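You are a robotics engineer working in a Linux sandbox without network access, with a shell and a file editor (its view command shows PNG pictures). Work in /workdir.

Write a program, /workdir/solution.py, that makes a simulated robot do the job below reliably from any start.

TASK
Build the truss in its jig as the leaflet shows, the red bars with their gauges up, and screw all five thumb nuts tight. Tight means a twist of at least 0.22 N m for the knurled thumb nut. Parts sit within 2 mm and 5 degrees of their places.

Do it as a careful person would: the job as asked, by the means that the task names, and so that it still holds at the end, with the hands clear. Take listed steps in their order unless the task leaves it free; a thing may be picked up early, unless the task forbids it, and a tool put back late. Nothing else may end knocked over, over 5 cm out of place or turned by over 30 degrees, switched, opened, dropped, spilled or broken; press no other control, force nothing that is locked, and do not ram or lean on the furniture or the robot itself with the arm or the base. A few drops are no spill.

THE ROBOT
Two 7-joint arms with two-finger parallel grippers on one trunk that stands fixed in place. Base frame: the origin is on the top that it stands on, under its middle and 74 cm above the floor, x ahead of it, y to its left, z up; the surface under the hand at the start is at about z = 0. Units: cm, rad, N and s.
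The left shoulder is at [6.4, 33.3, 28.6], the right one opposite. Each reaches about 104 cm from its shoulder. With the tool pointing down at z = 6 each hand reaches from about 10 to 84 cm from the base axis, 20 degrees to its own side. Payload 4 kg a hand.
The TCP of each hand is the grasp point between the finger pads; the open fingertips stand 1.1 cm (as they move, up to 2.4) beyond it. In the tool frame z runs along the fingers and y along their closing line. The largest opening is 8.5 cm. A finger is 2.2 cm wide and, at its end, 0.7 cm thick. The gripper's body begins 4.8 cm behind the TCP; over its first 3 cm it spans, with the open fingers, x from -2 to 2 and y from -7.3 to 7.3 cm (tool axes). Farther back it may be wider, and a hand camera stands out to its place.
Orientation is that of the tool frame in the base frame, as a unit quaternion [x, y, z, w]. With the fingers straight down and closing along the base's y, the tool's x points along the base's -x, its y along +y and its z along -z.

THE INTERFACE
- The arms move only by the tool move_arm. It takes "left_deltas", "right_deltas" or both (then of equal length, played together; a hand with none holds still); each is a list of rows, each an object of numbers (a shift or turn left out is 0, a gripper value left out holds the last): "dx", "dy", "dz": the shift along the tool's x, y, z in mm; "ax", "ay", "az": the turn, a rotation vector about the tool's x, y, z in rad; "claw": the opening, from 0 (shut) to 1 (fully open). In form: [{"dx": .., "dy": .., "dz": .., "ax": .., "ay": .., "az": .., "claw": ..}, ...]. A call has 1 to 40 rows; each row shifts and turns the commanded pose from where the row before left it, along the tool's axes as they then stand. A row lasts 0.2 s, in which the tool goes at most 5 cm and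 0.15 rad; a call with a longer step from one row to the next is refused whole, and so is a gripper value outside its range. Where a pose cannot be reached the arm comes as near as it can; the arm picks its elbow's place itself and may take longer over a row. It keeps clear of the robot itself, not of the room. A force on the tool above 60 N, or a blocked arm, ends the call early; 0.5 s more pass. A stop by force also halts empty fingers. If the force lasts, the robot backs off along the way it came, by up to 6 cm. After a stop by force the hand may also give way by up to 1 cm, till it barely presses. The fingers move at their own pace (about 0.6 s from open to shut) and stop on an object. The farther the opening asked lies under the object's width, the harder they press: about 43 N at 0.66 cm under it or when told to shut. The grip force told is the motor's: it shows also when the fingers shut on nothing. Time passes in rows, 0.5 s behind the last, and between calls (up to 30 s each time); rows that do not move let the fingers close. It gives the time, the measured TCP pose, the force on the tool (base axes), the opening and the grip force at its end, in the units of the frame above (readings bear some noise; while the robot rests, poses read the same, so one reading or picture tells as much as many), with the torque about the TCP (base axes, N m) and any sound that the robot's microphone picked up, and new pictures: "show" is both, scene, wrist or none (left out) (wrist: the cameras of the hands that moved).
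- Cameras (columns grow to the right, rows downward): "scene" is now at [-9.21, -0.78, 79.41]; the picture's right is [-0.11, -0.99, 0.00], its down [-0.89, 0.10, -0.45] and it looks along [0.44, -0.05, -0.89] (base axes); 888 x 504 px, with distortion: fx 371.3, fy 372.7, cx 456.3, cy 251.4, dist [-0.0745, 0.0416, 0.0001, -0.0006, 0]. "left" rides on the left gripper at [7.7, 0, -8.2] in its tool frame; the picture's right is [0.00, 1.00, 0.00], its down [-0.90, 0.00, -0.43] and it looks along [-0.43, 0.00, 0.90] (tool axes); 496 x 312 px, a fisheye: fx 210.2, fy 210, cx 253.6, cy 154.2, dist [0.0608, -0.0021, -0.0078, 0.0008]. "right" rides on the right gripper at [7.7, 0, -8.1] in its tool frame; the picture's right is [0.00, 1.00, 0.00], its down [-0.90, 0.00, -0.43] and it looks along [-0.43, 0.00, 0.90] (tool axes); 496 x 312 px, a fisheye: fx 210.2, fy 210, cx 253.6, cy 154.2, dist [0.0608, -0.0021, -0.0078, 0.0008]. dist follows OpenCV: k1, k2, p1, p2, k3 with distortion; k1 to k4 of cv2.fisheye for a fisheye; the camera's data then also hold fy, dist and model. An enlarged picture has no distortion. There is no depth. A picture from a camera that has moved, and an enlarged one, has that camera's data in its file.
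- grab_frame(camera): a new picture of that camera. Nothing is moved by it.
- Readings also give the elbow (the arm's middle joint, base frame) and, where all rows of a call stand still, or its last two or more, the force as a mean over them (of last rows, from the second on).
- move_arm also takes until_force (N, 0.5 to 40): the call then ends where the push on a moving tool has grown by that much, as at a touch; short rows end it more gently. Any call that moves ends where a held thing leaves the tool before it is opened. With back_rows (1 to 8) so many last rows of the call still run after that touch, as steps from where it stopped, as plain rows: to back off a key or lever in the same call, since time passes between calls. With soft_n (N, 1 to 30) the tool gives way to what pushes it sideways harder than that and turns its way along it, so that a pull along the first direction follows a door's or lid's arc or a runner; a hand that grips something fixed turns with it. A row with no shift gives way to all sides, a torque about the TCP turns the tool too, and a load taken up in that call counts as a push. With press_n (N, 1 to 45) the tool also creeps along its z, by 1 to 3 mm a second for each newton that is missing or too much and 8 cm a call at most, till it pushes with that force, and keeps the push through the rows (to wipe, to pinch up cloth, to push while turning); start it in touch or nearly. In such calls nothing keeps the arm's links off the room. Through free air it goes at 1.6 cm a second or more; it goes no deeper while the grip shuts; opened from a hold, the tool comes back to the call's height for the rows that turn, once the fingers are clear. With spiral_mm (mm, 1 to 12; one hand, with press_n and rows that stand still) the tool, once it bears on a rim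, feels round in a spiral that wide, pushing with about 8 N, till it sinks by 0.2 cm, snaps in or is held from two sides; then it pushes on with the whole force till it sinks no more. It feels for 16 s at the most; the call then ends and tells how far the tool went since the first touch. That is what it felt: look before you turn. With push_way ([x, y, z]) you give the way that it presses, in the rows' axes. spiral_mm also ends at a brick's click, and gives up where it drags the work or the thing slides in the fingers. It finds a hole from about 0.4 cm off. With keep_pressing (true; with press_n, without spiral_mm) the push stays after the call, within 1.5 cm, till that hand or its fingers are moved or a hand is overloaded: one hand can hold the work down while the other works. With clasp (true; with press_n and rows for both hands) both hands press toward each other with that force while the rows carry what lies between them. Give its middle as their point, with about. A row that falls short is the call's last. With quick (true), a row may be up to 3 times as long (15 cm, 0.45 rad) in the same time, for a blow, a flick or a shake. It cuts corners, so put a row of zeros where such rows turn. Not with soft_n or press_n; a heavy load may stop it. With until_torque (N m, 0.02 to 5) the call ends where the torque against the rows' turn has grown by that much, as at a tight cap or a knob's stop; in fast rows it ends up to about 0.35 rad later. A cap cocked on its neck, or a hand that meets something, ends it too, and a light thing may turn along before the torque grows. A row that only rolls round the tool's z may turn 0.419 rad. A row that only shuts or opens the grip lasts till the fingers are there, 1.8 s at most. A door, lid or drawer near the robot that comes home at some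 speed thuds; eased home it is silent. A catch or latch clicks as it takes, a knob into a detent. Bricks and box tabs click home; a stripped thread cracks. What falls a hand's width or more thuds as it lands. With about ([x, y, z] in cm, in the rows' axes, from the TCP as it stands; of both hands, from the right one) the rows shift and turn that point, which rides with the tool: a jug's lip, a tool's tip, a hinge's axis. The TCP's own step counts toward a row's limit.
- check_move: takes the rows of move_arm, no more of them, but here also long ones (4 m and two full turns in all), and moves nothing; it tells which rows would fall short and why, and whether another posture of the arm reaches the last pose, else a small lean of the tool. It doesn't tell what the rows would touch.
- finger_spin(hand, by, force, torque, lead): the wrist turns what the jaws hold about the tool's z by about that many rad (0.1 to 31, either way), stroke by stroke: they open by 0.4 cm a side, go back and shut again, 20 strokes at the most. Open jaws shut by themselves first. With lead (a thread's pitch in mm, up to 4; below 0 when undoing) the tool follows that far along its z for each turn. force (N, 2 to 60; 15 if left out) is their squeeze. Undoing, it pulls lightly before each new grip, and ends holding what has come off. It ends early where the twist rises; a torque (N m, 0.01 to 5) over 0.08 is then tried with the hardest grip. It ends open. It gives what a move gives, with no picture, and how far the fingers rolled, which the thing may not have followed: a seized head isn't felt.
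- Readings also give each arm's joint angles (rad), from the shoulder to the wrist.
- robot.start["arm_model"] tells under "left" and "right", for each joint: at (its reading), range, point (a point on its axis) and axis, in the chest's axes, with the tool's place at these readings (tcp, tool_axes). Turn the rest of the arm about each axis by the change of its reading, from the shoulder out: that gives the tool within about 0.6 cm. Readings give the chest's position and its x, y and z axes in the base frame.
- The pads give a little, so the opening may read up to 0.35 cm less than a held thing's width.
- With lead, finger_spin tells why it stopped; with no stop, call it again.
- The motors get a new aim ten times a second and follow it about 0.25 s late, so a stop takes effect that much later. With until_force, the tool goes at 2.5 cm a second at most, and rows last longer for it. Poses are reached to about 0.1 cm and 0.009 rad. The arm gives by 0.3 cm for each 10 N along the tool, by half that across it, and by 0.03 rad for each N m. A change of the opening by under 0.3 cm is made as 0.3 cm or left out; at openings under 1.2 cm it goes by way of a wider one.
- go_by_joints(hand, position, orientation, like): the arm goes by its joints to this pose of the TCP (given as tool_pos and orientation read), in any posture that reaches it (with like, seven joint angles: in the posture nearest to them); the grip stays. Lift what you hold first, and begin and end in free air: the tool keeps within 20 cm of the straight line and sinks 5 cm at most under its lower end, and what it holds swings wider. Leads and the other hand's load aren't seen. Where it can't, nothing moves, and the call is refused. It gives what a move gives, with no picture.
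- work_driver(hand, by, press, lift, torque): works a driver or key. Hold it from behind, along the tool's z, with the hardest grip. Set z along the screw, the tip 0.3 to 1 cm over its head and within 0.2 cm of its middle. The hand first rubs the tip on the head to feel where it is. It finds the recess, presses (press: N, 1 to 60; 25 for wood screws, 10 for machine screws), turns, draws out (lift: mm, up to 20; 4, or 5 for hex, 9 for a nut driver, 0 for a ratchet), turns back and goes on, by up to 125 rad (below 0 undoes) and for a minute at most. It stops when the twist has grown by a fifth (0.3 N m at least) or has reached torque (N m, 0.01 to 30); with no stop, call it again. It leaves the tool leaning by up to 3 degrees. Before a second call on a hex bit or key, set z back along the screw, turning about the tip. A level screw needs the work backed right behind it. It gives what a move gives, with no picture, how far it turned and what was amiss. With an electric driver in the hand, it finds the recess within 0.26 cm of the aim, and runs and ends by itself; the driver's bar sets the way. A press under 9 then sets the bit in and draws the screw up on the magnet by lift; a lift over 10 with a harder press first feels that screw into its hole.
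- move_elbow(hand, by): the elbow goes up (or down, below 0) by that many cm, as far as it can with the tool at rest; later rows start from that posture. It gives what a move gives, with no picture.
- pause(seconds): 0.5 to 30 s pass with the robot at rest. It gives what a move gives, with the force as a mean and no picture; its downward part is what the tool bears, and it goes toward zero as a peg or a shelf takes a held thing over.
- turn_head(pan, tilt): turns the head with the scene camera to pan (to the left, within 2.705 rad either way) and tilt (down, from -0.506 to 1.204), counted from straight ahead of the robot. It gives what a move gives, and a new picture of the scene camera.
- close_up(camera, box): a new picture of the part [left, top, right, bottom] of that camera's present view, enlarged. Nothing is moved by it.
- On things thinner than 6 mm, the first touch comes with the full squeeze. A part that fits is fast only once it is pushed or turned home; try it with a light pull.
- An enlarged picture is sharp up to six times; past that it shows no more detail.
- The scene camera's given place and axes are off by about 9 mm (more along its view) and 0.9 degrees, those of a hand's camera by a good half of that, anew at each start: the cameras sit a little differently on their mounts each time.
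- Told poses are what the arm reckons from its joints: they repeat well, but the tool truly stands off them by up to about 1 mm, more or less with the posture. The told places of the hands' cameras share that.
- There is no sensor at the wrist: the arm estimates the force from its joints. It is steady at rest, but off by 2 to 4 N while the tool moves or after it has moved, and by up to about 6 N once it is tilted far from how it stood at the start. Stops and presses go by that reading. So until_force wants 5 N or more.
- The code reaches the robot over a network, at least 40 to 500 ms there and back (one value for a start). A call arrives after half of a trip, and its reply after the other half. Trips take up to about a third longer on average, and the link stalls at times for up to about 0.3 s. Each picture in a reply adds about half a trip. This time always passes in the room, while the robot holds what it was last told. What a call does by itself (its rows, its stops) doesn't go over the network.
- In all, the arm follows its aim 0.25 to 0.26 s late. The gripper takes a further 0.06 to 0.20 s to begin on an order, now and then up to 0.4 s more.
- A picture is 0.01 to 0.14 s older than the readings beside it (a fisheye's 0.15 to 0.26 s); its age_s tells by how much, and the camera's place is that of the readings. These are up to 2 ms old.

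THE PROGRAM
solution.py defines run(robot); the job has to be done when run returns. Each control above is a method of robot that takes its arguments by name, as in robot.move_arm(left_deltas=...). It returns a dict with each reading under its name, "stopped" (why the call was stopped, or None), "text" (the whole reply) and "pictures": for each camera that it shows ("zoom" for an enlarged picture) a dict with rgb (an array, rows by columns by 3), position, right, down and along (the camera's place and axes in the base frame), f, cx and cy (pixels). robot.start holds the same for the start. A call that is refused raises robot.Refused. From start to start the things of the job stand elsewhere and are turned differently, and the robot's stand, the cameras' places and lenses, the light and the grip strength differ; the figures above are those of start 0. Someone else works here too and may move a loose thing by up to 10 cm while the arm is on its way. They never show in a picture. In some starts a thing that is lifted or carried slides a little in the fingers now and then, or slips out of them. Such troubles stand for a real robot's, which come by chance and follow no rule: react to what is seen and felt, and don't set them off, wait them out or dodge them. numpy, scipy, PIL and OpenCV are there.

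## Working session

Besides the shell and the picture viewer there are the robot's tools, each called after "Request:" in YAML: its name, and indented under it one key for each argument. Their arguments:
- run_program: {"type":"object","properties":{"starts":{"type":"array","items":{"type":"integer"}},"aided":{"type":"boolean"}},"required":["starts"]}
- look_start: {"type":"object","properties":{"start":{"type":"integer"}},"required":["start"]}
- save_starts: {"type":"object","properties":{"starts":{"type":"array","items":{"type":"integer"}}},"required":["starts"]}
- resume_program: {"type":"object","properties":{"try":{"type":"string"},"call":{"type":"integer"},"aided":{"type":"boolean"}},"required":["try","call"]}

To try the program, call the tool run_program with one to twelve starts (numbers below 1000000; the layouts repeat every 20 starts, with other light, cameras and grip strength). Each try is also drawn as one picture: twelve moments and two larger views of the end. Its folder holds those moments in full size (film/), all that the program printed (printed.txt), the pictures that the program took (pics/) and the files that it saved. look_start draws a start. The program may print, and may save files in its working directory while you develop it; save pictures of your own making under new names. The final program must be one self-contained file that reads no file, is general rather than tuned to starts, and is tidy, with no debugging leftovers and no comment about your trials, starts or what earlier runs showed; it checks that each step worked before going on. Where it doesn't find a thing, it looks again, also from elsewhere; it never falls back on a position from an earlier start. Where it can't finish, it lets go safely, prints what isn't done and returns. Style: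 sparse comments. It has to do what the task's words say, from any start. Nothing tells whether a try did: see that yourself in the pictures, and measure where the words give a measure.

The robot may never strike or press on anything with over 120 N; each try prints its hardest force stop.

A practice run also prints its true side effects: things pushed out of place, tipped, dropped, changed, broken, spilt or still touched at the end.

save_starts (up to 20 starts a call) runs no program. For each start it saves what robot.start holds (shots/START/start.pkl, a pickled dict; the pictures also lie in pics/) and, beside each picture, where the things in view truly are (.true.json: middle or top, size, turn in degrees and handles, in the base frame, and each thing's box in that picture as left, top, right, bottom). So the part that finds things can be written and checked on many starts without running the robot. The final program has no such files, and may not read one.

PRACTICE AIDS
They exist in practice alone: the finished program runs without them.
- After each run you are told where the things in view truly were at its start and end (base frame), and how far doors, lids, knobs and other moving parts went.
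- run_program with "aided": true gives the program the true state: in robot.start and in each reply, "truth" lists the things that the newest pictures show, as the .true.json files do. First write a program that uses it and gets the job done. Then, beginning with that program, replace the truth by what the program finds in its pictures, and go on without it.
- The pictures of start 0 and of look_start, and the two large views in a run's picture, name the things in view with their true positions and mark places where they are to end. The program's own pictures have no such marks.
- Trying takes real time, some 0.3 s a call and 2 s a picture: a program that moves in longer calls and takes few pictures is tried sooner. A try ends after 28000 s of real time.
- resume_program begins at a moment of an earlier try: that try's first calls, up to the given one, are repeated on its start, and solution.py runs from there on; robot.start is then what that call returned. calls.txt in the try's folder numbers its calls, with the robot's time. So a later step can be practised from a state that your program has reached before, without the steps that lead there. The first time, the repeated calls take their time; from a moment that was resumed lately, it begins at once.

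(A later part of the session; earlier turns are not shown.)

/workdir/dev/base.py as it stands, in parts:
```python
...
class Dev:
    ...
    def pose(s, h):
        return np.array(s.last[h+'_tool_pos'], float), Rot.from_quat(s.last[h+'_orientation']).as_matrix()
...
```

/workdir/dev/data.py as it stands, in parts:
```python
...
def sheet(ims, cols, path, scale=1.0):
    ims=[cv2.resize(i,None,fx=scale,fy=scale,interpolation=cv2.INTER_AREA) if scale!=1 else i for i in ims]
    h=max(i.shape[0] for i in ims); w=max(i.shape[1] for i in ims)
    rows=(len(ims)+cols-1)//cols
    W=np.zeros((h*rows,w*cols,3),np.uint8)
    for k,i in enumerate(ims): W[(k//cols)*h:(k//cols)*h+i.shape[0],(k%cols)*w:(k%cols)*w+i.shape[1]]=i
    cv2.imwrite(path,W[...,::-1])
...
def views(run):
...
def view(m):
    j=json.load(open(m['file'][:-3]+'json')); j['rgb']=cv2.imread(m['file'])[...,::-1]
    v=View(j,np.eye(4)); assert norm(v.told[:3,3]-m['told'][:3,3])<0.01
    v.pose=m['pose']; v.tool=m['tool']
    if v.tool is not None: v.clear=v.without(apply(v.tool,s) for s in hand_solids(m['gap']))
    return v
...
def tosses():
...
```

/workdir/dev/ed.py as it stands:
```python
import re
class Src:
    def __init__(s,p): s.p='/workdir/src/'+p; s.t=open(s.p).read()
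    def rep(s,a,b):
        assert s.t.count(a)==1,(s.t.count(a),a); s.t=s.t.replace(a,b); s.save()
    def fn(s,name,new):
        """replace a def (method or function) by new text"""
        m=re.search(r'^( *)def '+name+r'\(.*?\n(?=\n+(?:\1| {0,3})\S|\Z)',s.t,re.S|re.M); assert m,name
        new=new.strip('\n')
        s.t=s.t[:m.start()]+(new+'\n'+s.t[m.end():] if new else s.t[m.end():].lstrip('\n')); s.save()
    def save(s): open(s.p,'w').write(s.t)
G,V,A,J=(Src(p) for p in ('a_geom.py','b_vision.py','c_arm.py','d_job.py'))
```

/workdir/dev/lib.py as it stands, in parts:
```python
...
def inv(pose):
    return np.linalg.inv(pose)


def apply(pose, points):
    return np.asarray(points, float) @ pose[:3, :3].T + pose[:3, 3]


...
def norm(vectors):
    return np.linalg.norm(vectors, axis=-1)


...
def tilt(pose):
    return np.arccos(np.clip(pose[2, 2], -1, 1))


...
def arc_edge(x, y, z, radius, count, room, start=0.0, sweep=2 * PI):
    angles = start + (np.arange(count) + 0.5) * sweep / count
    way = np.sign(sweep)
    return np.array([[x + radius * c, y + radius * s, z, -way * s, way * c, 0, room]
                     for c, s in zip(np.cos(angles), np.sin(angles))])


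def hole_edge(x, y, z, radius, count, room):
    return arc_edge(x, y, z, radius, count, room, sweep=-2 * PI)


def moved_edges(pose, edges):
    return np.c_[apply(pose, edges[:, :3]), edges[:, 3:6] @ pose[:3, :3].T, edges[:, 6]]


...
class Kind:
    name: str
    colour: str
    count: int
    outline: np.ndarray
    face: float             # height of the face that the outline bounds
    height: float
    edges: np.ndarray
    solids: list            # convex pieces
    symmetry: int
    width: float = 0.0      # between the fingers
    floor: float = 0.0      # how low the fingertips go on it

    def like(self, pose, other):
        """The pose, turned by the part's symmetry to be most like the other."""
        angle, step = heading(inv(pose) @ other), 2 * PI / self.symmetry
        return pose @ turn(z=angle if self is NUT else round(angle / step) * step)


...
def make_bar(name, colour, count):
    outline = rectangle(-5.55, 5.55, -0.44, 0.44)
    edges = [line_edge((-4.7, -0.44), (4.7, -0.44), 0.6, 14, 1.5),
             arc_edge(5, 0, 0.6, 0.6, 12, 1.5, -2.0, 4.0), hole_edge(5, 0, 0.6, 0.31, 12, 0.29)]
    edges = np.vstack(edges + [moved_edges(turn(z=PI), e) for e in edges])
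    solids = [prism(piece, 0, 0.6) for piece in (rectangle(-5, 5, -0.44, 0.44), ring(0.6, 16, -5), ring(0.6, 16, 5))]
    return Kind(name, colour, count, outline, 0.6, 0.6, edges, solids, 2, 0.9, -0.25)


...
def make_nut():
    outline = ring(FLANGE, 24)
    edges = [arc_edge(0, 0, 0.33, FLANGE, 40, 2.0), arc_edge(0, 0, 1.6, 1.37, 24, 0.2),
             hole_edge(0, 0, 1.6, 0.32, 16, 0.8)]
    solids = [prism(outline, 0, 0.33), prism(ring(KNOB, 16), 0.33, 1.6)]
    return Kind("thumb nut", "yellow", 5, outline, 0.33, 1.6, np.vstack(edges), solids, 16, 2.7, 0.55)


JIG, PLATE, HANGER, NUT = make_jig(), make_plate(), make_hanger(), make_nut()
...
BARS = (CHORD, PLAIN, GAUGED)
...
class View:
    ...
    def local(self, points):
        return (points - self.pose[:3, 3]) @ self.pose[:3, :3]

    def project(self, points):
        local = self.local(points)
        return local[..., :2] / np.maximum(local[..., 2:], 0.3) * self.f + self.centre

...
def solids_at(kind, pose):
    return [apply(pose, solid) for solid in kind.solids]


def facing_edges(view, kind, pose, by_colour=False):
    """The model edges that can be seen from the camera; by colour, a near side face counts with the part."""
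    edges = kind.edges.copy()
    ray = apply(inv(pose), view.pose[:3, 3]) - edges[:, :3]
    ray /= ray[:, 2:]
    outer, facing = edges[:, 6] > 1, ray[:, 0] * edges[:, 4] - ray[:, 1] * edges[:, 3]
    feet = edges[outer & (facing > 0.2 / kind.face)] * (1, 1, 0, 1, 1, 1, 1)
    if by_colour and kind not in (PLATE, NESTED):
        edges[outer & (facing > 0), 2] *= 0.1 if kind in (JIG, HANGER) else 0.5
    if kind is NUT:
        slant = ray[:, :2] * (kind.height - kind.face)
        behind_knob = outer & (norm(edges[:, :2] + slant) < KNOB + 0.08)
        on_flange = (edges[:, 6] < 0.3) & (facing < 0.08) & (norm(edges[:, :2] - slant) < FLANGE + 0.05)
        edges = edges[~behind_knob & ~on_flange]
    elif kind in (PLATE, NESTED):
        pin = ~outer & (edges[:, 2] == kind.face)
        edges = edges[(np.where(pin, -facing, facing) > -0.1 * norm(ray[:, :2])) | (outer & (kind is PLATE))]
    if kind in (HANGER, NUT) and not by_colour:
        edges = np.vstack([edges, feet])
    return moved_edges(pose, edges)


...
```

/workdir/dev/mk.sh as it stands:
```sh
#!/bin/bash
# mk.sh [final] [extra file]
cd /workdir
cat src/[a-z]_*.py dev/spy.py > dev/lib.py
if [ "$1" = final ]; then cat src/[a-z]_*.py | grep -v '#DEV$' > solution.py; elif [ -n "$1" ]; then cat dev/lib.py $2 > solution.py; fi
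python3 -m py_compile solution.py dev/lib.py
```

```bash
cd /workdir && sed -n 400,760p src/d_job.py
```

```text
            self.duds.append(part)
            raise Trouble(f"a {kind.name} is not where it was seen")
        found = min(parts, key=lambda found: apart(found.pose, part.pose))
        found.pose = kind.like(found.pose, part.pose)
        log('   look', round(found.support, 2), found.pose[:3, 3], (found.pose - part.pose)[:3, 3], rotvec(inv(part.pose) @ found.pose), round(tilt(found.pose), 3))  #DEV
        if tilt(found.pose) < 0.045:
            found.pose = fit_pose(view, kind, levelled(found.pose), (0.3, 0.3, 0.3, 0.002, 0.002, 0.05), 0.12).pose
            log('   level', found.pose[:3, 3])  #DEV
        self.loose = [other for other in self.loose if not near([other], found)] + [found]
        return found

    def reach_for(self, seat):
        """Brings an open hand over a part for the seat."""
        part = self.next_part(seat.kind)
        for _ in range(4):
            arm, grasp = self.approach(part, seat)
            planned, part = part.pose @ grasp.pose, self.look_again(arm, part)
            goal = part.pose @ grasp.pose
            if apart(goal, planned) < 2 and askew(planned, goal) < 0.2 and arm.stretch(goal) > 24.6:
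                return arm, part, grasp
        raise Trouble(f"a {seat.kind.name} does not keep its place")

    def close_on(self, arm, kind, pose, grasp):
        goal = pose @ grasp.pose
        arm.go([goal @ shift(z=-3.2) if grasp.underhand else pose @ shift(z=2.8) @ grasp.pose])
        if arm.follow([goal], step=0.45, until_force=9):
            if norm((arm.tool - goal)[:3, 3]) > 0.42:
                raise Trouble(f"the fingers met something beside a {kind.name}")
            arm.follow([arm.aim @ shift(z=-0.12)])
        arm.grip(grasp.width - 0.9)
        log('  grip', arm.name, arm.gap, arm.reading('gripper_force'), (inv(goal) @ arm.tool)[:3, 3], arm.reading('force'), arm.reading('joint angles'))  #DEV
        if not -0.45 < arm.gap - grasp.width < 0.3:
            raise Trouble(f"the fingers did not close on a {kind.name}")
        return Held(arm, kind, inv(arm.aim) @ pose, grasp.width)

    def meetings(self, taker):
        """Poses for the held part in mid-air, each with the other hand's grasp from its top, best first."""
        giver, kind, hold = self.held.arm, self.held.kind, self.held.pose
        given, options = inv(hold), []
        for grasp in grasps(kind):
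            taken = grasp.pose
            clear = abs(given[0, 3] - taken[0, 3]) > 4.1 if kind in BARS else abs(given[:3, 1] @ taken[:3, 1]) < 0.3
            if not clear or PI - tilt(taken) > 0.01:
                continue
            half = np.arccos(np.clip(given[:3, 2] @ taken[:3, 2], -1, 1)) / 2
            facing = [(0, -arm.side * np.sin(half), -np.cos(half)) for arm in (giver, taker)]
            pose = np.eye(4)
            pose[:3, :3] = Rotation.align_vectors(facing + [(1, 0, 0)], [given[:3, 2], taken[:3, 2], given[:3, 0]],
                                                  [1, 1, 0.05])[0].as_matrix()
            for x, yaw, swing in product((34, 39), (0, -0.4, 0.4), (0, -0.5, 0.5)):
                place = shift(x, 0, 26 - 14 * np.cos(half)) @ turn(z=yaw) @ turn(y=swing) @ pose
                cost = self.strain(giver, place @ given) + self.strain(taker, place @ taken)
                cost += self.strain(taker, place @ shift(z=LOOK) @ taken) + grasp.cost + abs(yaw) + abs(swing)
                options.append((cost, place, grasp))
        return cheapest(options)

    def hand_over(self):
        """Passes a part that was taken from below to the other hand, which gets it right way up."""
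        giver, kind = self.held.arm, self.held.kind
        taker = next(arm for arm in self.arms if arm is not giver)
        self.straighten(taker)
        for place, grasp in self.meetings(taker)[:12]:
            offer = giver.route([place @ inv(self.held.pose)], 15.0)
            fetch = taker.route([place @ shift(z=LOOK) @ grasp.pose], 15.0)
            if giver.can_follow(offer) and taker.can_follow(fetch + [place @ grasp.pose]):
                break
        else:
            raise Trouble(f"the hands cannot meet to turn a {kind.name} over")
        giver.go(offer, step=3.0, rest=2)
        taker.go(fetch, gap=grasp.width + PLAY, rest=2)
        starts = [place] + [place @ turn(*tip) for tip in ring(0.2, 4)]
        fit = best_fit(taker.look(), kind, place, starts, slack=(0.5, 0.5, 0.3, 0.03 if kind in BARS else 0.1, 0.1, 0.1))
        log('   offered', round(fit.support, 2), round(fit.seen, 2), (inv(place) @ fit.pose)[:3, 3], rotvec(inv(place) @ fit.pose), giver.reading('joint angles'), taker.reading('joint angles'))  #DEV
        if fit.support < 0.45:
            raise Trouble(f"the {kind.name} is not in the fingers as it was")
        self.held = self.close_on(taker, kind, kind.like(fit.pose, place), grasp)
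        giver.grip(giver.gap + PLAY)
        for arm in (giver, taker):
            arm.go([arm.aim @ shift(z=-5)], step=1.5)

    def lower(self, arm, goal, lead_in, force):
        """Lines up just over the goal and goes down till the part bears."""
        arm.go([shift(z=lead_in + 1.3) @ goal, shift(z=lead_in + 0.3) @ goal], step=0.5, rest=2, until_force=12)
        log('   pre', (arm.tool - goal)[:3, 3], rotvec(inv(goal) @ arm.tool))  #DEV
        arm.follow([shift(z=lead_in + 0.1) @ goal, shift(z=-0.025 * force) @ goal], step=0.13, until_force=force)
        log('   low', (arm.tool - goal)[:3, 3], rotvec(inv(goal) @ arm.tool), arm.reading('force'), arm.reading('joint angles'))  #DEV

    def let_go(self):
        arm = self.held.arm
        arm.grip(self.held.width + 1.1)
        self.held = None
        arm.follow([shift(z=2.2) @ arm.aim], step=1.2)

    def set_down(self):
        """Lays the held part on a spare spot of the jig, where it can be taken afresh."""
        arm, kind, upright = self.held.arm, self.held.kind, DOWN @ shift(z=-3)
        hold = self.held.pose if PI - tilt(self.held.pose) < 0.8 else upright
        options = []
        for spot in spare_spots(kind):
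            cost, place = self.placings(arm, spot, hold)[0]
            cost += min(9, *(self.placings(other, spot, upright)[0][0] for other in self.arms))
            cost += 20 * any(apart(part.pose, place) < 5.5 for part in self.loose) + 0.02 * apart(place, arm.aim)
            options.append((cost, place))
        for place, in cheapest(options):
            goal = place @ inv(hold)
            if path := self.way(arm, shift(z=2.5) @ goal, [goal]):
                arm.follow(path, step=3.0, rest=2)
                break
        if arm.gap < self.held.width - 0.5:
            raise Trouble(f"the {kind.name} has left the fingers")
        arm.follow([shift(z=2.0 - arm.aim[2, 3]) @ arm.aim], step=0.25, until_force=7)
        log('   set down', (arm.tool @ self.held.pose)[:3, 3], round(tilt(arm.tool @ self.held.pose), 2))  #DEV
        self.note_loose(kind, arm.tool @ self.held.pose)
        self.let_go()

    def bring_over(self, seat):
        """Takes the held part to just above the seat and sights both."""
        arm, kind = self.held.arm, self.held.kind
        for _ in range(3):
            hold = self.held.pose
            for cost, place in self.placings(arm, seat, hold)[:4]:
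                path = cost < np.inf and self.way(arm, self.hover(place @ inv(hold), seat), [place @ inv(hold)])
                if path:
                    break
            else:
                raise Trouble(f"the {kind.name} cannot be brought to its place in this grip")
            arm.go(path, step=3.0, rest=2)
            view = arm.look()
            hold = self.measure_hold(view)
            target = self.locate(view, seat, solids_at(kind, view.tool @ hold))
            if target is not None:
                return kind.like(target, place)
            self.refind_jig(arm)
        raise Trouble("the jig cannot be made out")

    def sight(self, view, seat):
        """The pose of the part in the seat, or None if it does not sit square there."""
        kind = seat.kind
        target = self.locate(view, seat, solids_at(kind, shift(z=seat.lift) @ self.jig @ seat.pose))
        if target is None:
            return None
        guess, cant = shift(z=seat.lift) @ target, 0.28 / kind.outline.max()
        perches = [shift(z=0.28) @ turn(*tip) for tip in ring(cant, 4)] + [shift(z=0.5), shift(z=-0.3)]
        fit = fit_expected(view, NESTED if kind is PLATE else kind, guess,
                           (0.15, 0.15, 0.3 if kind is NUT else 0.03, 0.003, 0.003, 0.03),
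                           (0.3, 0.3, 0.3, 0.02 if kind in BARS else 0.08, 0.08, 0.08),
                           [guess] + [guess @ perch for perch in perches])
        sideways, upward = misfit(kind, fit.pose, target)
        log('   sight', round(fit.support, 2), round(fit.seen, 2), round(sideways, 2), round(upward, 2), (fit.pose - target)[:3, 3], round(tilt(fit.pose), 3), 'free', round(fit.other.support, 2), round(misfit(kind, fit.other.pose, target)[1], 2), 'of', self.seats.index(seat))  #DEV
        square = tilt(fit.pose) < 0.15 if kind is NUT else upward < 0.3
        if fit.support < 0.55 or sideways > 0.28 or not square or not has_colour(view, kind, fit.pose, 0.0):
            return None
        if kind is NUT:
            seat.lift = (fit.pose - target)[2, 3]
        return levelled(fit.pose)

    def lookouts(self, seat):
        """Hand poses that see the seat from different sides, the handiest first."""
        options, chosen = [], []
        for arm, grasp in product(self.arms, [grasp for grasp in grasps(seat.kind) if grasp.direct]):
            goal = shift(z=seat.lift) @ self.jig @ seat.pose @ grasp.pose
            tool = self.hover(goal, seat)
            cost = self.strain(arm, goal) + self.strain(arm, tool) + grasp.cost
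            options.append((cost + 0.03 * apart(arm.aim, tool) + 0.5 * askew(arm.aim, tool), arm, tool))
        for arm, tool in cheapest(options):
            if all(arm is not other or askew(pose, tool) > 0.9 for other, pose in chosen):
                chosen.append((arm, tool))
        return chosen[:3]

    def inspect(self, seat):
        """The arm that sees the part sit in the seat, and the part's pose; None if no view shows that."""
        for arm, tool in self.lookouts(seat):
            self.straighten(arm)
            if path := self.way(arm, tool):
                arm.go(path, gap=0.8 * OPENING, rest=2)
                pose = self.sight(arm.look(), seat)
                if pose is not None:
                    return arm, pose
        return None

    def confirm(self, seat):
        """Notes the seat as filled if it is, and else the part there as loose."""
        sighting = self.inspect(seat)
        seat.filled = sighting is not None
        if not seat.filled:
            log('TROUBLE not seated', self.seats.index(seat))  #DEV
            self.note_loose(seat.kind, shift(z=seat.lift) @ self.jig @ seat.pose)
        return sighting

    def note_loose(self, kind, pose):
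        self.loose.append(Part(kind, pose, 1.0, np.zeros((0, 3))))

    def insert(self, seat):
        arm, kind = self.held.arm, self.held.kind
        # The fingertips may bear before the part does, so at last it is let drop the rest of the way.
        for nudge, allowed in ((0.0, 0.28), (0.0, 0.28), (0.12, 0.28), (-0.12, 0.28), (0.0, 0.7)):
            target = self.bring_over(seat)
            goal = target @ inv(self.held.pose) @ shift(x=nudge)
            self.lower(arm, goal, 0.56, 20)
            self.held.bumped = True
            height = arm.tool[2, 3] - goal[2, 3]
            if 0.2 < height < 0.45:
                view = arm.look()
                height = misfit(kind, view.tool @ self.measure_hold(view), target)[1]
            log('   height', round(height, 2))  #DEV
            if height < allowed:
                break
            arm.go([shift(z=2.0) @ arm.aim], step=0.5)
        else:
            raise Trouble(f"the {kind.name} does not go in")
        arm.follow([shift(z=arm.tool[2, 3] + 0.05 - arm.aim[2, 3]) @ arm.aim])
        self.let_go()
        self.confirm(seat)

    def start_nut(self, seat):
        """Sets the nut on its stud and gives it half a turn. It may catch at once, so it is never lifted again."""
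        target = self.bring_over(seat)
        arm, hold = self.held.arm, self.held.pose
        if PI - tilt(hold) > 0.075:
            return self.set_down()
        self.lower(arm, target @ inv(hold), STUD_TOP - BAR_TOP, 10)
        seat.filled, seat.lift = True, (arm.tool @ hold - target)[2, 3] - 0.1
        log('   nut height', round(seat.lift + 0.1, 2))  #DEV
        turns = [target @ shift(z=seat.lift - 0.05 - PITCH * angle / (2 * PI)) @ turn(z=-angle) @ inv(hold)
                 for angle in np.arange(1, 23) * 0.14]
        arm.follow(list(takewhile(lambda tool: self.strain(arm, tool) < np.inf, turns)) or turns[:1], until_torque=0.25)
        log('   started', (arm.tool @ hold - target)[:3, 3], arm.reading('force'))  #DEV
        self.let_go()

    def spin(self, arm, nut):
        """Turns the nut on for a spell; tells whether the twist rose to tight."""
        bearing = np.arctan2(*(nut[:3, 3] - arm.shoulder)[1::-1])
        for roll in (1.5, 1.0, 2.0, 0.5, 0.0, -1.0):
            tool = shift(*nut[:3, 3]) @ shift(z=0.65 + fingertip(NUT.width)) @ turn(z=bearing + roll) @ DOWN
            if path := self.strain(arm, tool) < np.inf and self.way(arm, shift(z=2.2) @ tool, [tool], 0.0):
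                break
        else:
            raise Trouble("the hand cannot come over a nut")
        arm.go(path, gap=4.0, rest=2)
        if arm.follow([tool], step=0.45, until_force=10):
            raise Trouble("the fingers met something beside a nut")
        arm.note(self.robot.finger_spin(hand=arm.name, by=5 * PI, force=20, torque=TIGHT, lead=10 * PITCH))
        tight = "torque asked" in arm.reply["text"]
        log('   spin', arm.name, arm.reply['stopped'], arm.reply.get('fingers rolled'), arm.reply.get('strokes'), (arm.tool - tool)[:3, 3], 'roll', roll, round(arm.polar(arm.tool)[3], 2), arm.reading('joint angles'))  #DEV
        arm.aim = arm.tool
        arm.grip(4.2)
        arm.follow([shift(z=2.2) @ arm.aim], step=1.2)
        return tight

    def screw_home(self, seat):
        twisted = False
        for _ in range(6):
            sighting = self.confirm(seat)
            seat.tight = seat.filled and twisted and seat.lift < 0.2
            if seat.tight or not seat.filled:
                return
            twisted = self.spin(*sighting)
        raise Trouble("a nut does not come tight")

    def fill(self, seat):
        kind = seat.kind
        arm, part, grasp = self.reach_for(seat)
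        for other in self.seats:
            off = apart(part.pose, self.jig @ other.pose)
            if other.kind is not kind or other.filled or off > 0.8:
                continue
            if kind is NUT and off < 0.4 and tilt(part.pose) < 0.15:
                other.filled, other.lift = True, part.pose[2, 3] - BAR_TOP
                self.spin(arm, part.pose)
            elif kind is not NUT:
                other.filled = self.sight(arm.look(), other) is not None
            if other.filled:
                return
        self.loose.remove(part)
        self.held = self.close_on(arm, kind, part.pose, grasp)
        sabotage(self, seat, grasp)  #DEV
        if grasp.underhand:
            self.hand_over()
        if not grasp.direct:
            self.set_down()
        elif kind is NUT:
            self.start_nut(seat)
        else:
            self.insert(seat)

    def advance(self, seat):
        unchecked = [other for other in self.seats if other.kind in (*BARS, HANGER) and not other.checked]
        if seat.kind is NUT and unchecked:
            for other in unchecked:
                other.checked = bool(self.confirm(other))
        elif seat.filled:
            self.screw_home(seat)
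        else:
            self.fill(seat)

    def stand_back(self):
        """Takes the empty hands off the work and puts down what is held."""
        if self.held and self.held.arm.gap < self.held.width - 0.5:
            self.held = None
        for arm in self.arms:
            if arm is not (self.held and self.held.arm) and (arm.aim[2, 3] < CARRY - 1 or PI - tilt(arm.aim) > 0.7):
                arm.grip(max(arm.gap + 0.8, 2.0))
                arm.follow([arm.aim @ shift(z=-4.5)], step=1.2)
        if self.held:
            self.set_down()

    def recover(self, seat):
        """Takes the hands off and looks afresh, also where a part may have left the fingers."""
        arm = self.held and self.held.arm
        spot, views = arm and arm.aim, []
        self.stand_back()
        if arm and (path := self.way(arm, shift(z=17.0 - spot[2, 3]) @ spot @ shift(x=-2.5))):
            arm.go(path, gap=OPENING, rest=2)
            views.append(arm.look(WIDE_BOX))
        if arm and not seat.filled and apart(spot, self.jig @ seat.pose) < 4:
            seat.filled = self.inspect(seat) is not None
        self.survey([seat.kind])
        for view in views:
            self.take_stock(view, [seat.kind])

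    def build(self):
        self.prepare()
        upset = False
        while seat := next((seat for seat in self.seats if not seat.done), None):
            seat.tries += 1
            if seat.tries > 12:
                raise Trouble(f"a {seat.kind.name} could not be fitted")
            try:
                if upset:
                    self.recover(seat)
                log('seat', self.seats.index(seat), seat.kind.name)  #DEV
                dump(self)  #DEV
                self.advance(seat)
                upset = False
            except (Trouble, self.robot.Refused) as trouble:
                print(f"Trying again: {trouble}.")
                log('TROUBLE', trouble)  #DEV
                upset = True

    def report(self):
        missing = Counter(f"{seat.kind.name} not {'tight' if seat.filled else 'in its place'}"
                          for seat in self.seats if not seat.done)
        if missing:
            print("Not done: " + ", ".join(f"{count} x {what}" for what, count in missing.items()) + ".")
        else:
            print("The truss is built and its five nuts are tight.")


def run(robot):
    robot = Spy(robot)  #DEV
    job = Job(robot)
    try:
        job.build()
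    except (Trouble, robot.Refused) as trouble:
        print(f"Giving up: {trouble}.")
    finally:
        with suppress(Trouble):
            job.stand_back()
        for arm in job.arms:
            job.park(arm)
        job.report()
```

```bash
cd /workdir/dev && cat spy.py data.py x_drop.py sum.sh; ls
```

```text
import pickle as _pickle, time as _time
np.set_printoptions(precision=3, suppress=True, linewidth=250, legacy='1.25')
_S = {'n': 0, 'clock': 0.0}
def log(*a):
    with open('log.txt', 'a') as f:
        print('%d/%.0f' % (_S['n'], _S['clock']), *a, file=f)
def keep(view, arm):
    with open('views.pkl', 'ab') as f:
        _pickle.dump(dict(n=_S['n'], pose=view.pose, told=view.told, tool=view.tool, f=view.f, centre=view.centre, gap=arm and arm.gap), f)
class Spy:
    def __init__(self, robot):
        self._r = robot; self.start = robot.start; self.Refused = robot.Refused
    def __getattr__(self, name):
        def call(**k):
            try:
                r = getattr(self._r, name)(**k)
            except self.Refused as e:
                log('   REFUSED', name, e); raise
            _S['n'] += 1; _S['clock'] = r.get('clock', _S['clock'])
            extra = [l for l in r['text'].splitlines() if any(w in l.lower() for w in ('sound', 'heard', 'microphone', 'thud', 'crack'))]
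            if extra: log('   SOUND', extra)
            if name == 'check_move' and 'short' in r['text']: log('   check:', r['text'][:260].replace('\n', '|'))
            return r
        return call
def dump(job):
    with open('states.pkl', 'ab') as f:
        _pickle.dump(dict(n=_S['n'], corr=[a.correction.tolist() for a in job.arms], scene=job.scene_correction.tolist(), jig=job.jig.tolist(), back=float(job.back),
                          filled=[s.filled for s in job.seats], tight=[s.tight for s in job.seats], lens={k: float(job.lens[k]) for k in ('f', 'cx', 'cy')}), f)
def sabotage(job, seat, grasp): pass
import sys, pickle, json, time
sys.path.insert(0,'/workdir/dev')
from lib import *
np.set_printoptions(precision=3, suppress=True, linewidth=160)
def load(s, run='006'):
    out=[]
    for cam, what, d in pickle.load(open(f'/workdir/runs/{run}_start{s}/views.pkl','rb')):
        v=View.__new__(View); v.__dict__.update(d); v.rgb=v.rgb.astype(np.float32); v.tints={}
        out.append((cam,what,v))
    return out
def truth(s):
    T={}
    for c in ('scene','left','right'):
        for t in json.load(open(f'/workdir/shots/{s%20}/pics/000_{c}.true.json'))['things']:
            T[(t['name'],tuple(t['centre']))]=t
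    return list(T.values())
NAME={'gusset plate':PLATE,'chord bar':CHORD,'plain bar':PLAIN,'gauged bar':GAUGED,'load hanger':HANGER,'knurled thumb nut':NUT,'truss jig':JIG}
def draw(view, items, scale=1):
    im=np.ascontiguousarray(view.rgb.clip(0,255).astype(np.uint8))
    if scale!=1: im=cv2.resize(im,None,fx=scale,fy=scale,interpolation=cv2.INTER_CUBIC)
    for kind,pose,col,*txt in items:
        px=(view.project(facing_edges(view,kind,pose)[:,:3])+0.5)*scale-0.5
        for p in px:
            if abs(p).max()<5000: cv2.circle(im,(int(round(p[0])),int(round(p[1]))),1 if scale>1 else 0,col,-1)
        if txt:
            c=px.mean(0)
            cv2.putText(im,txt[0],(int(c[0])-10,int(c[1])),0,0.4,(0,0,0),3); cv2.putText(im,txt[0],(int(c[0])-10,int(c[1])),0,0.4,col,1)
    return im
def sheet(ims, cols, path, scale=1.0):
    ims=[cv2.resize(i,None,fx=scale,fy=scale,interpolation=cv2.INTER_AREA) if scale!=1 else i for i in ims]
    h=max(i.shape[0] for i in ims); w=max(i.shape[1] for i in ims)
    rows=(len(ims)+cols-1)//cols
    W=np.zeros((h*rows,w*cols,3),np.uint8)
    for k,i in enumerate(ims): W[(k//cols)*h:(k//cols)*h+i.shape[0],(k%cols)*w:(k%cols)*w+i.shape[1]]=i
    cv2.imwrite(path,W[...,::-1])
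S6=[0,1,3,4,5,10,13,17]
import glob, os
def views(run):
    d=glob.glob(f'/workdir/runs/{run}')[0]; out=[]
    with open(d+'/views.pkl','rb') as f:
        while True:
            try: out.append(pickle.load(f))
            except EOFError: break
    pics=sorted(glob.glob(d+'/pics/*_zoom.png'),key=lambda p:int(os.path.basename(p).split('_')[0]))
    for m,p in zip(out,pics): m['file']=p
    if len(out)!=len(pics): print('count mismatch',len(out),len(pics))
    return {m['n']:m for m in out}
def view(m):
    j=json.load(open(m['file'][:-3]+'json')); j['rgb']=cv2.imread(m['file'])[...,::-1]
    v=View(j,np.eye(4)); assert norm(v.told[:3,3]-m['told'][:3,3])<0.01
    v.pose=m['pose']; v.tool=m['tool']
    if v.tool is not None: v.clear=v.without(apply(v.tool,s) for s in hand_solids(m['gap']))
    return v
def true_jig(s):
    tj=[t for t in truth(s) if t['name']=='truss jig'][0]
    return shift(*tj['centre'][:2])@turn(z=np.radians(tj['yaw']))@shift(y=-4.4)
def crop(v,items,c,hw,hh,scale):
    im=draw(v,items,scale); p=((v.project(np.array(c,float))+.5)*scale).astype(int)
    im=np.pad(im,((600,600),(600,600),(0,0)))
    return im[p[1]+600-hh:p[1]+600+hh,p[0]+600-hw:p[0]+600+hw]
def show_fit(v,k,f,hw=200,hh=200,scale=3,gamma=0.5,c=None):
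    import copy
    w=copy.copy(v); w.rgb=255*(v.rgb/255)**gamma
    im=draw(w,[(k,f.pose,(255,0,0))],scale)
    if f.matches:
        for p in (f.matches[1]+.5)*scale-.5: cv2.circle(im,tuple(int(round(x)) for x in p),2,(255,255,0),-1)
    p=((v.project(apply(f.pose,[0,0,k.face]) if c is None else c)+.5)*scale).astype(int)
    im=np.pad(im,((600,600),(600,600),(0,0)))
    return im[p[1]+600-hh:p[1]+600+hh,p[0]+600-hw:p[0]+600+hw]
def states(run):
    out=[]
    with open(f'/workdir/runs/{run}/states.pkl','rb') as f:
        while True:
            try: out.append(pickle.load(f))
            except EOFError: return out
def job_at(run,n):
    st=[s for s in states(run) if s['n']<=n][-1]
    j=Job.__new__(Job); j.seats=leaflet(); j.jig=np.array(st['jig']); j.loose=[]; j.back=st['back']
    for s,f in zip(j.seats,st['filled']): s.filled=f
    return j
import lib
def loud(): lib.log=print
lib.log=lambda *a:None
def pics(items, cols=3, width=440, path='/workdir/v/a.png'):
    ims=[]
    for run,n in items:
        V=views(run); n=min(V,key=lambda m:abs(m-n)); im=cv2.imread(V[n]['file'])[...,::-1]
        im=np.ascontiguousarray(cv2.resize(im,None,fx=width/im.shape[1],fy=width/im.shape[1],interpolation=cv2.INTER_AREA))
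        cv2.putText(im,f'{run[9:]}:{n}',(4,14),0,0.5,(255,0,255),1); ims.append(im)
    sheet(ims,cols,path)
import re
def nums(s): return [float(x) for x in re.findall(r'-?\d+\.?\d*(?:e-?\d+)?',s)]
def tosses():
    out=[]
    for d in sorted(glob.glob('/workdir/runs/015_start*')):
        for l in open(d+'/log.txt'):
            w=l.split(); n=int(w[0].split('/')[0])
            if w[1]=='seat' and w[-1]=='toss': out.append([d.split('/')[-1],leaflet()[int(w[2])].kind,[],None])
            if w[1]=='tossed': out[-1][2].append(n); out[-1][3]=np.array(nums(l)[-3:])
    return [o for o in out if o[2]]


_rng=np.random.default_rng()
def toss(job, far=0.35):
    """lets the held part fall, turned, somewhere over the work"""
    arm=job.held.arm
    for _ in range(300):
        p=apply(job.jig,[_rng.uniform(-15,15),_rng.uniform(-3,13),0]) if _rng.random()>far else arm.aim[:3,3]+_rng.uniform(-4,4,3)
        if job.held.kind in BARS: lean=turn(x=_rng.choice([-1,1])*_rng.uniform(0.5,1.3))@turn(y=_rng.uniform(-.2,.2))
        else: lean=turn(y=-_rng.uniform(0.9,1.35))
        goal=shift(p[0],p[1],10.0)@turn(z=_rng.uniform(-PI,PI))@DOWN@lean
        if p[0]<job.back-7 and p[0]>15 and job.strain(arm,goal)<3 and (path:=job.way(arm,goal,height=12)): break
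    arm.go(path)
    arm.follow([goal],gap=min(OPENING,job.held.width+3),rest=3); arm.grip(0)
    return goal
def _build(self):
    self.prepare()
    for i,k in ((0,0),(5,0),(10,1),(13,0)):
      seat=self.seats[i]; kind=seat.kind; log('seat',i,'reverse')
      try:
        arm,part,grasp=self.reach_for(seat); other=[a for a in self.arms if a is not arm][0]
        U=list(underhand_grasps(kind))
        if kind in BARS:
            grasp=min((g for g in grasps(kind) if 2<abs(g.pose[0,3])<3 and PI-tilt(g.pose)<.01),key=lambda g:askew(g.pose,grasp.pose))
            U=[u for u in U if u.width==(0.6,0.9)[k] and u.cost<0.24 and u.pose[0,3]*grasp.pose[0,3]<0]
        else: U=[u for u in U if abs(u.cost-(0.51 if kind is PLATE else 1.02))<.01 and abs(u.pose[:3,1]@grasp.pose[:3,1])<.05]
        mine=self.held=self.close_on(arm,kind,part.pose,grasp); self.loose.remove(part); plan=None
        for u in U:
            self.held=Held(other,kind,inv(u.pose),u.width)
            for place,g in [m for m in self.meetings(arm) if askew(m[1].pose,grasp.pose)<.6][:4]:
                a,b=arm.route([place@grasp.pose],15),other.route([place@u.pose@shift(z=-6)],15)
                if not plan and arm.can_follow(a) and other.can_follow(b+[place@u.pose]): plan=a,b,place,u
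        self.held=mine
        if not plan: raise Trouble('no plan')
        a,b,place,u=plan; arm.go(a); other.go(b,gap=u.width+PLAY,rest=2); other.look()
        self.held=self.close_on(other,kind,place,u); self.robot.grab_frame(camera='scene'); arm.grip(arm.gap+PLAY); arm.go([arm.aim@shift(z=-6)])
        other.go(self.way(other,other.from_polar(36,-0.3*other.side,12,0)))
        self.hand_over(); self.set_down()
        if kind is PLATE or kind is CHORD: self.fill(seat)
        if kind is PLATE:
            for s in self.seats[1:3]: self.fill(s)
      except Trouble as t:
        log('TROUBLE',t); self.stand_back()
    for i in (3,13,6,8,10,12,13,3,8,13,10,13,6,3):
        seat=self.seats[i]; log('seat',i,'toss'); dump(self)
        try:
            if not any(p.kind is seat.kind for p in self.loose): continue
            arm,part,grasp=self.reach_for(seat); self.loose.remove(part); self.held=self.close_on(arm,seat.kind,part.pose,grasp)
            g=toss(self); p=(g@self.held.pose)[:3,3]; self.held=None
            bearing=np.arctan2(*(p-arm.shoulder)[1::-1])
            for roll,z in ((0,17),(-1.1,11),(1.1,11)):
                r,*rest=arm.polar(shift(p[0],p[1],z)@turn(z=bearing+roll)@DOWN@shift(x=-1.5))
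                if path:=self.way(arm,arm.from_polar(np.clip(r,26,62),*rest)):
                    arm.go(path,gap=OPENING,rest=2); arm.look(WIDE_BOX if z>15 else NEAR_BOX); log('  tossed',i,z,p)
        except Trouble as t:
            log('TROUBLE',t); self.stand_back()
Job.build=_build
#!/bin/bash
for d in /workdir/runs/$1_start*; do echo "== ${d##*/} $(tail -1 $d/log.txt | cut -d' ' -f1) $(tail -1 $d/printed.txt | cut -c1-60)"; awk '$2=="seat"{s=$3} /TROUBLE|SOUND|REFUSED|left the tool|jig again/{print "  s" s, substr($0,1,130)}' $d/log.txt | head -${2:-12}; done
__pycache__
base.py
cal6.pkl
collect.py
data.py
ed.py
geo.py
holds.py
ins.py
leaf.py
lib.py
m1.py
m2.py
m3.py
mk.sh
resume.py
spy.py
src_014
sum.sh
t.py
t1.py
t_cal.py
t_cam.py
t_cand.py
t_col.py
t_find.py
t_hold.py
t_loc.py
t_look.py
t_meet.py
t_parts.py
t_pin.py
t_res.py
t_sight.py
x_ctl.py
x_drop.py
x_ins.py
x_nut.py
x_res.py
```

```bash
cd /workdir/dev && export OMP_NUM_THREADS=1 && cat > t.py <<'E'
from data import *
T=tosses()
from collections import Counter
print(Counter(t[1].name for t in T))
for name,kinds in (('nut',[NUT]),('bar',BARS),('oth',[PLATE,HANGER])):
    ims=[]
    for i,(run,k,ns,p) in enumerate(T):
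        if k not in kinds: continue
        V=views(run); m=V[min(V,key=lambda x:abs(x-ns[0]))]
        im=cv2.imread(m['file'])[...,::-1]
        im=np.ascontiguousarray(cv2.resize(im,None,fx=300/im.shape[1],fy=300/im.shape[1],interpolation=cv2.INTER_AREA))
        cv2.putText(im,f'{i} {k.name[:5]} {len(ns)}',(4,14),0,0.5,(255,0,255),1); ims.append(im)
    sheet(ims,5,f'/workdir/v/{name}.png')
E
python3 t.py
```

```text
Counter({'thumb nut': 17, 'gusset plate': 11, 'white bar': 10, 'blue bar': 9, 'red bar': 8, 'load hanger': 4})
```

View /workdir/v/nut.png

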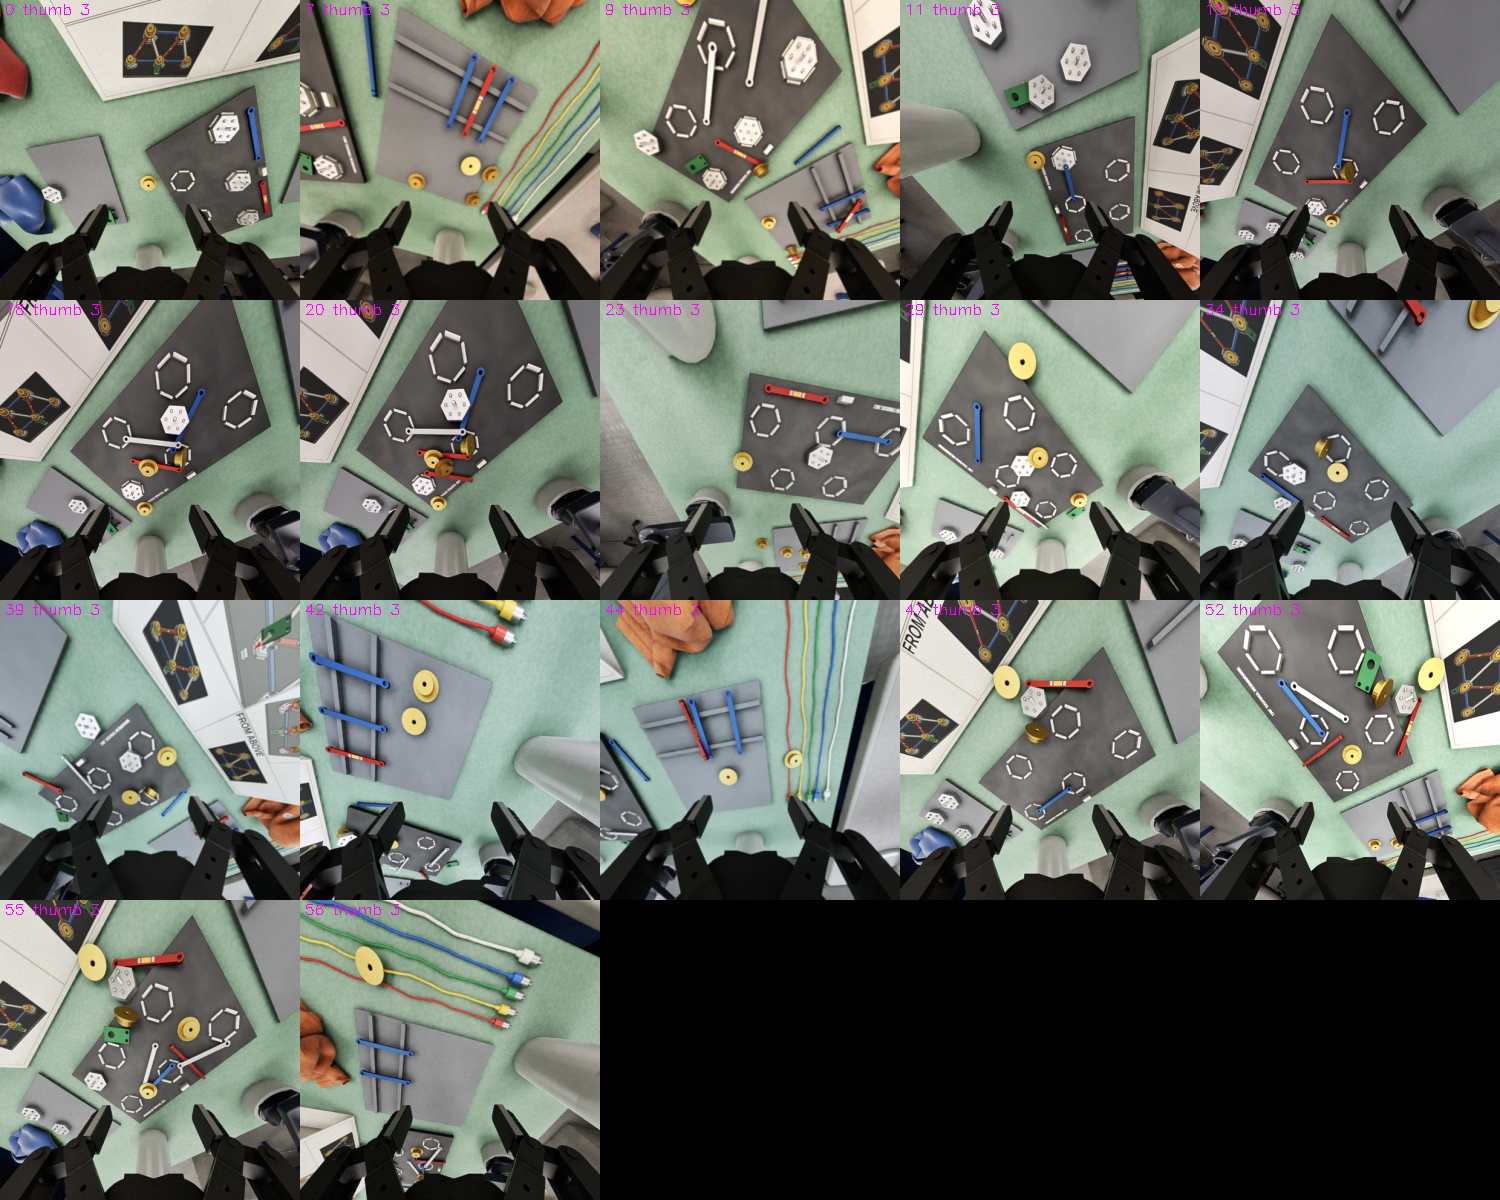

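```bash
cd /workdir/runs && for d in 014_start* 015_start*; do echo -n "${d}: "; awk '$2=="grip" && $4<1.2 {printf "%s(%d) ", $4,$5}' $d/log.txt | cut -c1-210; echo; done
```

```text
014_start34: 0.87(21) 0.87(21) 0.6(20) 0.87(21) 

014_start37: 0.87(43) 0.87(42) 0.87(42) 0.92(43) 0.92(42) 0.87(42) 0.87(43) 

014_start41: 0.9(22) 0.9(22) 0.9(21) 0.9(22) 0.9(22) 0.9(22) 0.9(21) 

014_start42: 0.93(37) 0.89(36) 0.89(36) 0.89(36) 0.89(37) 0.89(36) 0.89(37) 

014_start44: 0.88(41) 0.88(40) 0.88(40) 0.88(40) 0.88(41) 0.88(40) 0.88(40) 

014_start46: 0.89(38) 0.89(39) 0.89(39) 0.89(39) 0.89(39) 0.89(38) 0.89(38) 

014_start47: 0.88(39) 0.88(39) 0.88(39) 

014_start48: 0.87(44) 0.93(44) 0.87(43) 0.87(43) 0.87(43) 0.87(43) 0.87(43) 

014_start49: 0.87(21) 0.87(21) 0.87(21) 0.91(22) 0.87(22) 0.87(22) 0.91(21) 

014_start50: 0.86(24) 0.86(24) 0.86(24) 0.86(24) 0.86(25) 0.86(24) 0.86(24) 

015_start101: 0.89(40) 0.89(40) 0.89(39) 0.89(39) 0.89(40) 0.89(40) 0.89(39) 0.89(39) 

015_start102: 0.86(36) 0.61(34) 0.94(36) 0.86(9) 0.86(36) 0.86(36) 0.86(37) 0.94(37) 0.94(36) 0.86(36) 0.86(36) 

015_start106: 0.91(20) 0.61(20) 0.91(21) 0.88(20) 0.91(21) 0.88(21) 0.88(20) 0.88(21) 0.88(20) 0.88(20) 0.88(20) 0.88(20) 

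015_start109: 0.87(43) 0.59(41) 0.93(43) 0.87(31) 0.87(42) 0.87(42) 0.87(43) 0.87(42) 0.87(43) 0.87(42) 0.87(42) 0.87(42) 

015_start114: 0.93(30) 0.61(29) 0.93(30) 0.9(30) 0.9(30) 0.9(30) 0.9(31) 0.9(30) 0.9(30) 0.93(30) 0.9(30) 
```

```bash
cd /workdir/dev && export OMP_NUM_THREADS=1 && cat > e.py <<'E'
from ed import *
V.rep('''def facing_edges(view, kind, pose, by_colour=False):
    """The model edges that can be seen from the camera; by colour, a near side face counts with the part."""
    edges = kind.edges.copy()
''','''def eye_side(view, kind, pose):
    """The direction from the part's middle to the camera, in the part's axes."""
    ray = apply(inv(pose), view.pose[:3, 3]) - (0, 0, kind.face / 2)
    return ray / norm(ray)


def shows_top(view, kind, pose):
    return tilt(pose) < 0.4 or eye_side(view, kind, pose)[2] > 0.45


def silhouette(view, kind, pose):
    """Edge samples along the outline that the part shows against what is behind it."""
    hulls = [solid[cv2.convexHull(np.float32(view.project(solid)), clockwise=True, returnPoints=False)[:, 0]]
             for solid in solids_at(kind, pose)]
    loops, edges = [np.vstack([hull, hull[:1]]) for hull in hulls], []
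    for loop in loops:
        lengths = np.r_[0, norm(np.diff(view.project(loop), axis=0)).cumsum()] * view.local(loop)[:, 2].mean() / view.f
        points, ahead = (np.array([np.interp(np.arange(first, lengths[-1] - 0.1 + first, 0.4), lengths, axis)
                                   for axis in loop.T]).T for first in (0.05, 0.06))
        free = np.ones(len(points), bool)
        for other in (np.float32(view.project(other)) for other in loops if other is not loop):
            free &= [cv2.pointPolygonTest(other, pixel, False) < 0 for pixel in view.project(points)]
        along = (ahead - points) / norm(ahead - points)[:, None]
        edges.append(np.c_[points, along, np.full(len(points), 2.0)][free])
    return np.vstack(edges)


def tumbled_edges(view, kind, pose):
    """The silhouette of a part that is seen from its side or from below, and the holes that show."""
    rise = eye_side(view, kind, pose)[2]
    holes = [hole_edge(x, y, kind.height, radius, 12, 0.29) if rise > 0 else arc_edge(x, y, 0, radius, 12, 0.29)
             for x, y, radius in kind.holes if abs(rise) > 0.35]
    return np.vstack([silhouette(view, kind, pose)] + [moved_edges(pose, hole) for hole in holes])


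def facing_edges(view, kind, pose, by_colour=False):
    """The model edges that can be seen from the camera; by colour, a near side face counts with the part."""
    if not shows_top(view, kind, pose):
        return tumbled_edges(view, kind, pose)
    edges = kind.edges.copy()
''')
G.rep('''    floor: float = 0.0      # how low the fingertips go on it
''','''    floor: float = 0.0      # how low the fingertips go on it
    holes: tuple = ()       # x, y, radius
''')
G.rep('''    return Kind(name, colour, count, outline, 0.6, 0.6, edges, solids, 2, 0.9, -0.25)''','''    return Kind(name, colour, count, outline, 0.6, 0.6, edges, solids, 2, 0.9, -0.25, ((-5, 0, 0.31), (5, 0, 0.31)))''')
G.rep('''    return Kind("thumb nut", "yellow", 5, outline, 0.33, 1.6, np.vstack(edges), solids, 16, 2.7, 0.55)''','''    return Kind("thumb nut", "yellow", 5, outline, 0.33, 1.6, np.vstack(edges), solids, 16, 2.7, 0.55, ((0, 0, 0.32),))''')
E
python3 e.py && ./mk.sh && cat > t.py <<'E'
from data import *
T=tosses()
ims=[]
for i in (7,9,13,20,34,42,47,52):
    run,k,ns,p=T[i]; V=views(run)
    for n in ns[1:]:
        m=V[min(V,key=lambda x:abs(x-n))]
        im=cv2.imread(m['file'])[...,::-1]
        im=np.ascontiguousarray(cv2.resize(im,None,fx=370/im.shape[1],fy=370/im.shape[1],interpolation=cv2.INTER_AREA))
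        cv2.putText(im,f'{i} {n}',(4,14),0,0.5,(255,0,255),1); ims.append(im[:300])
sheet(ims,4,'/workdir/v/a.png')
E
python3 t.py
```

```text
(no output)
```

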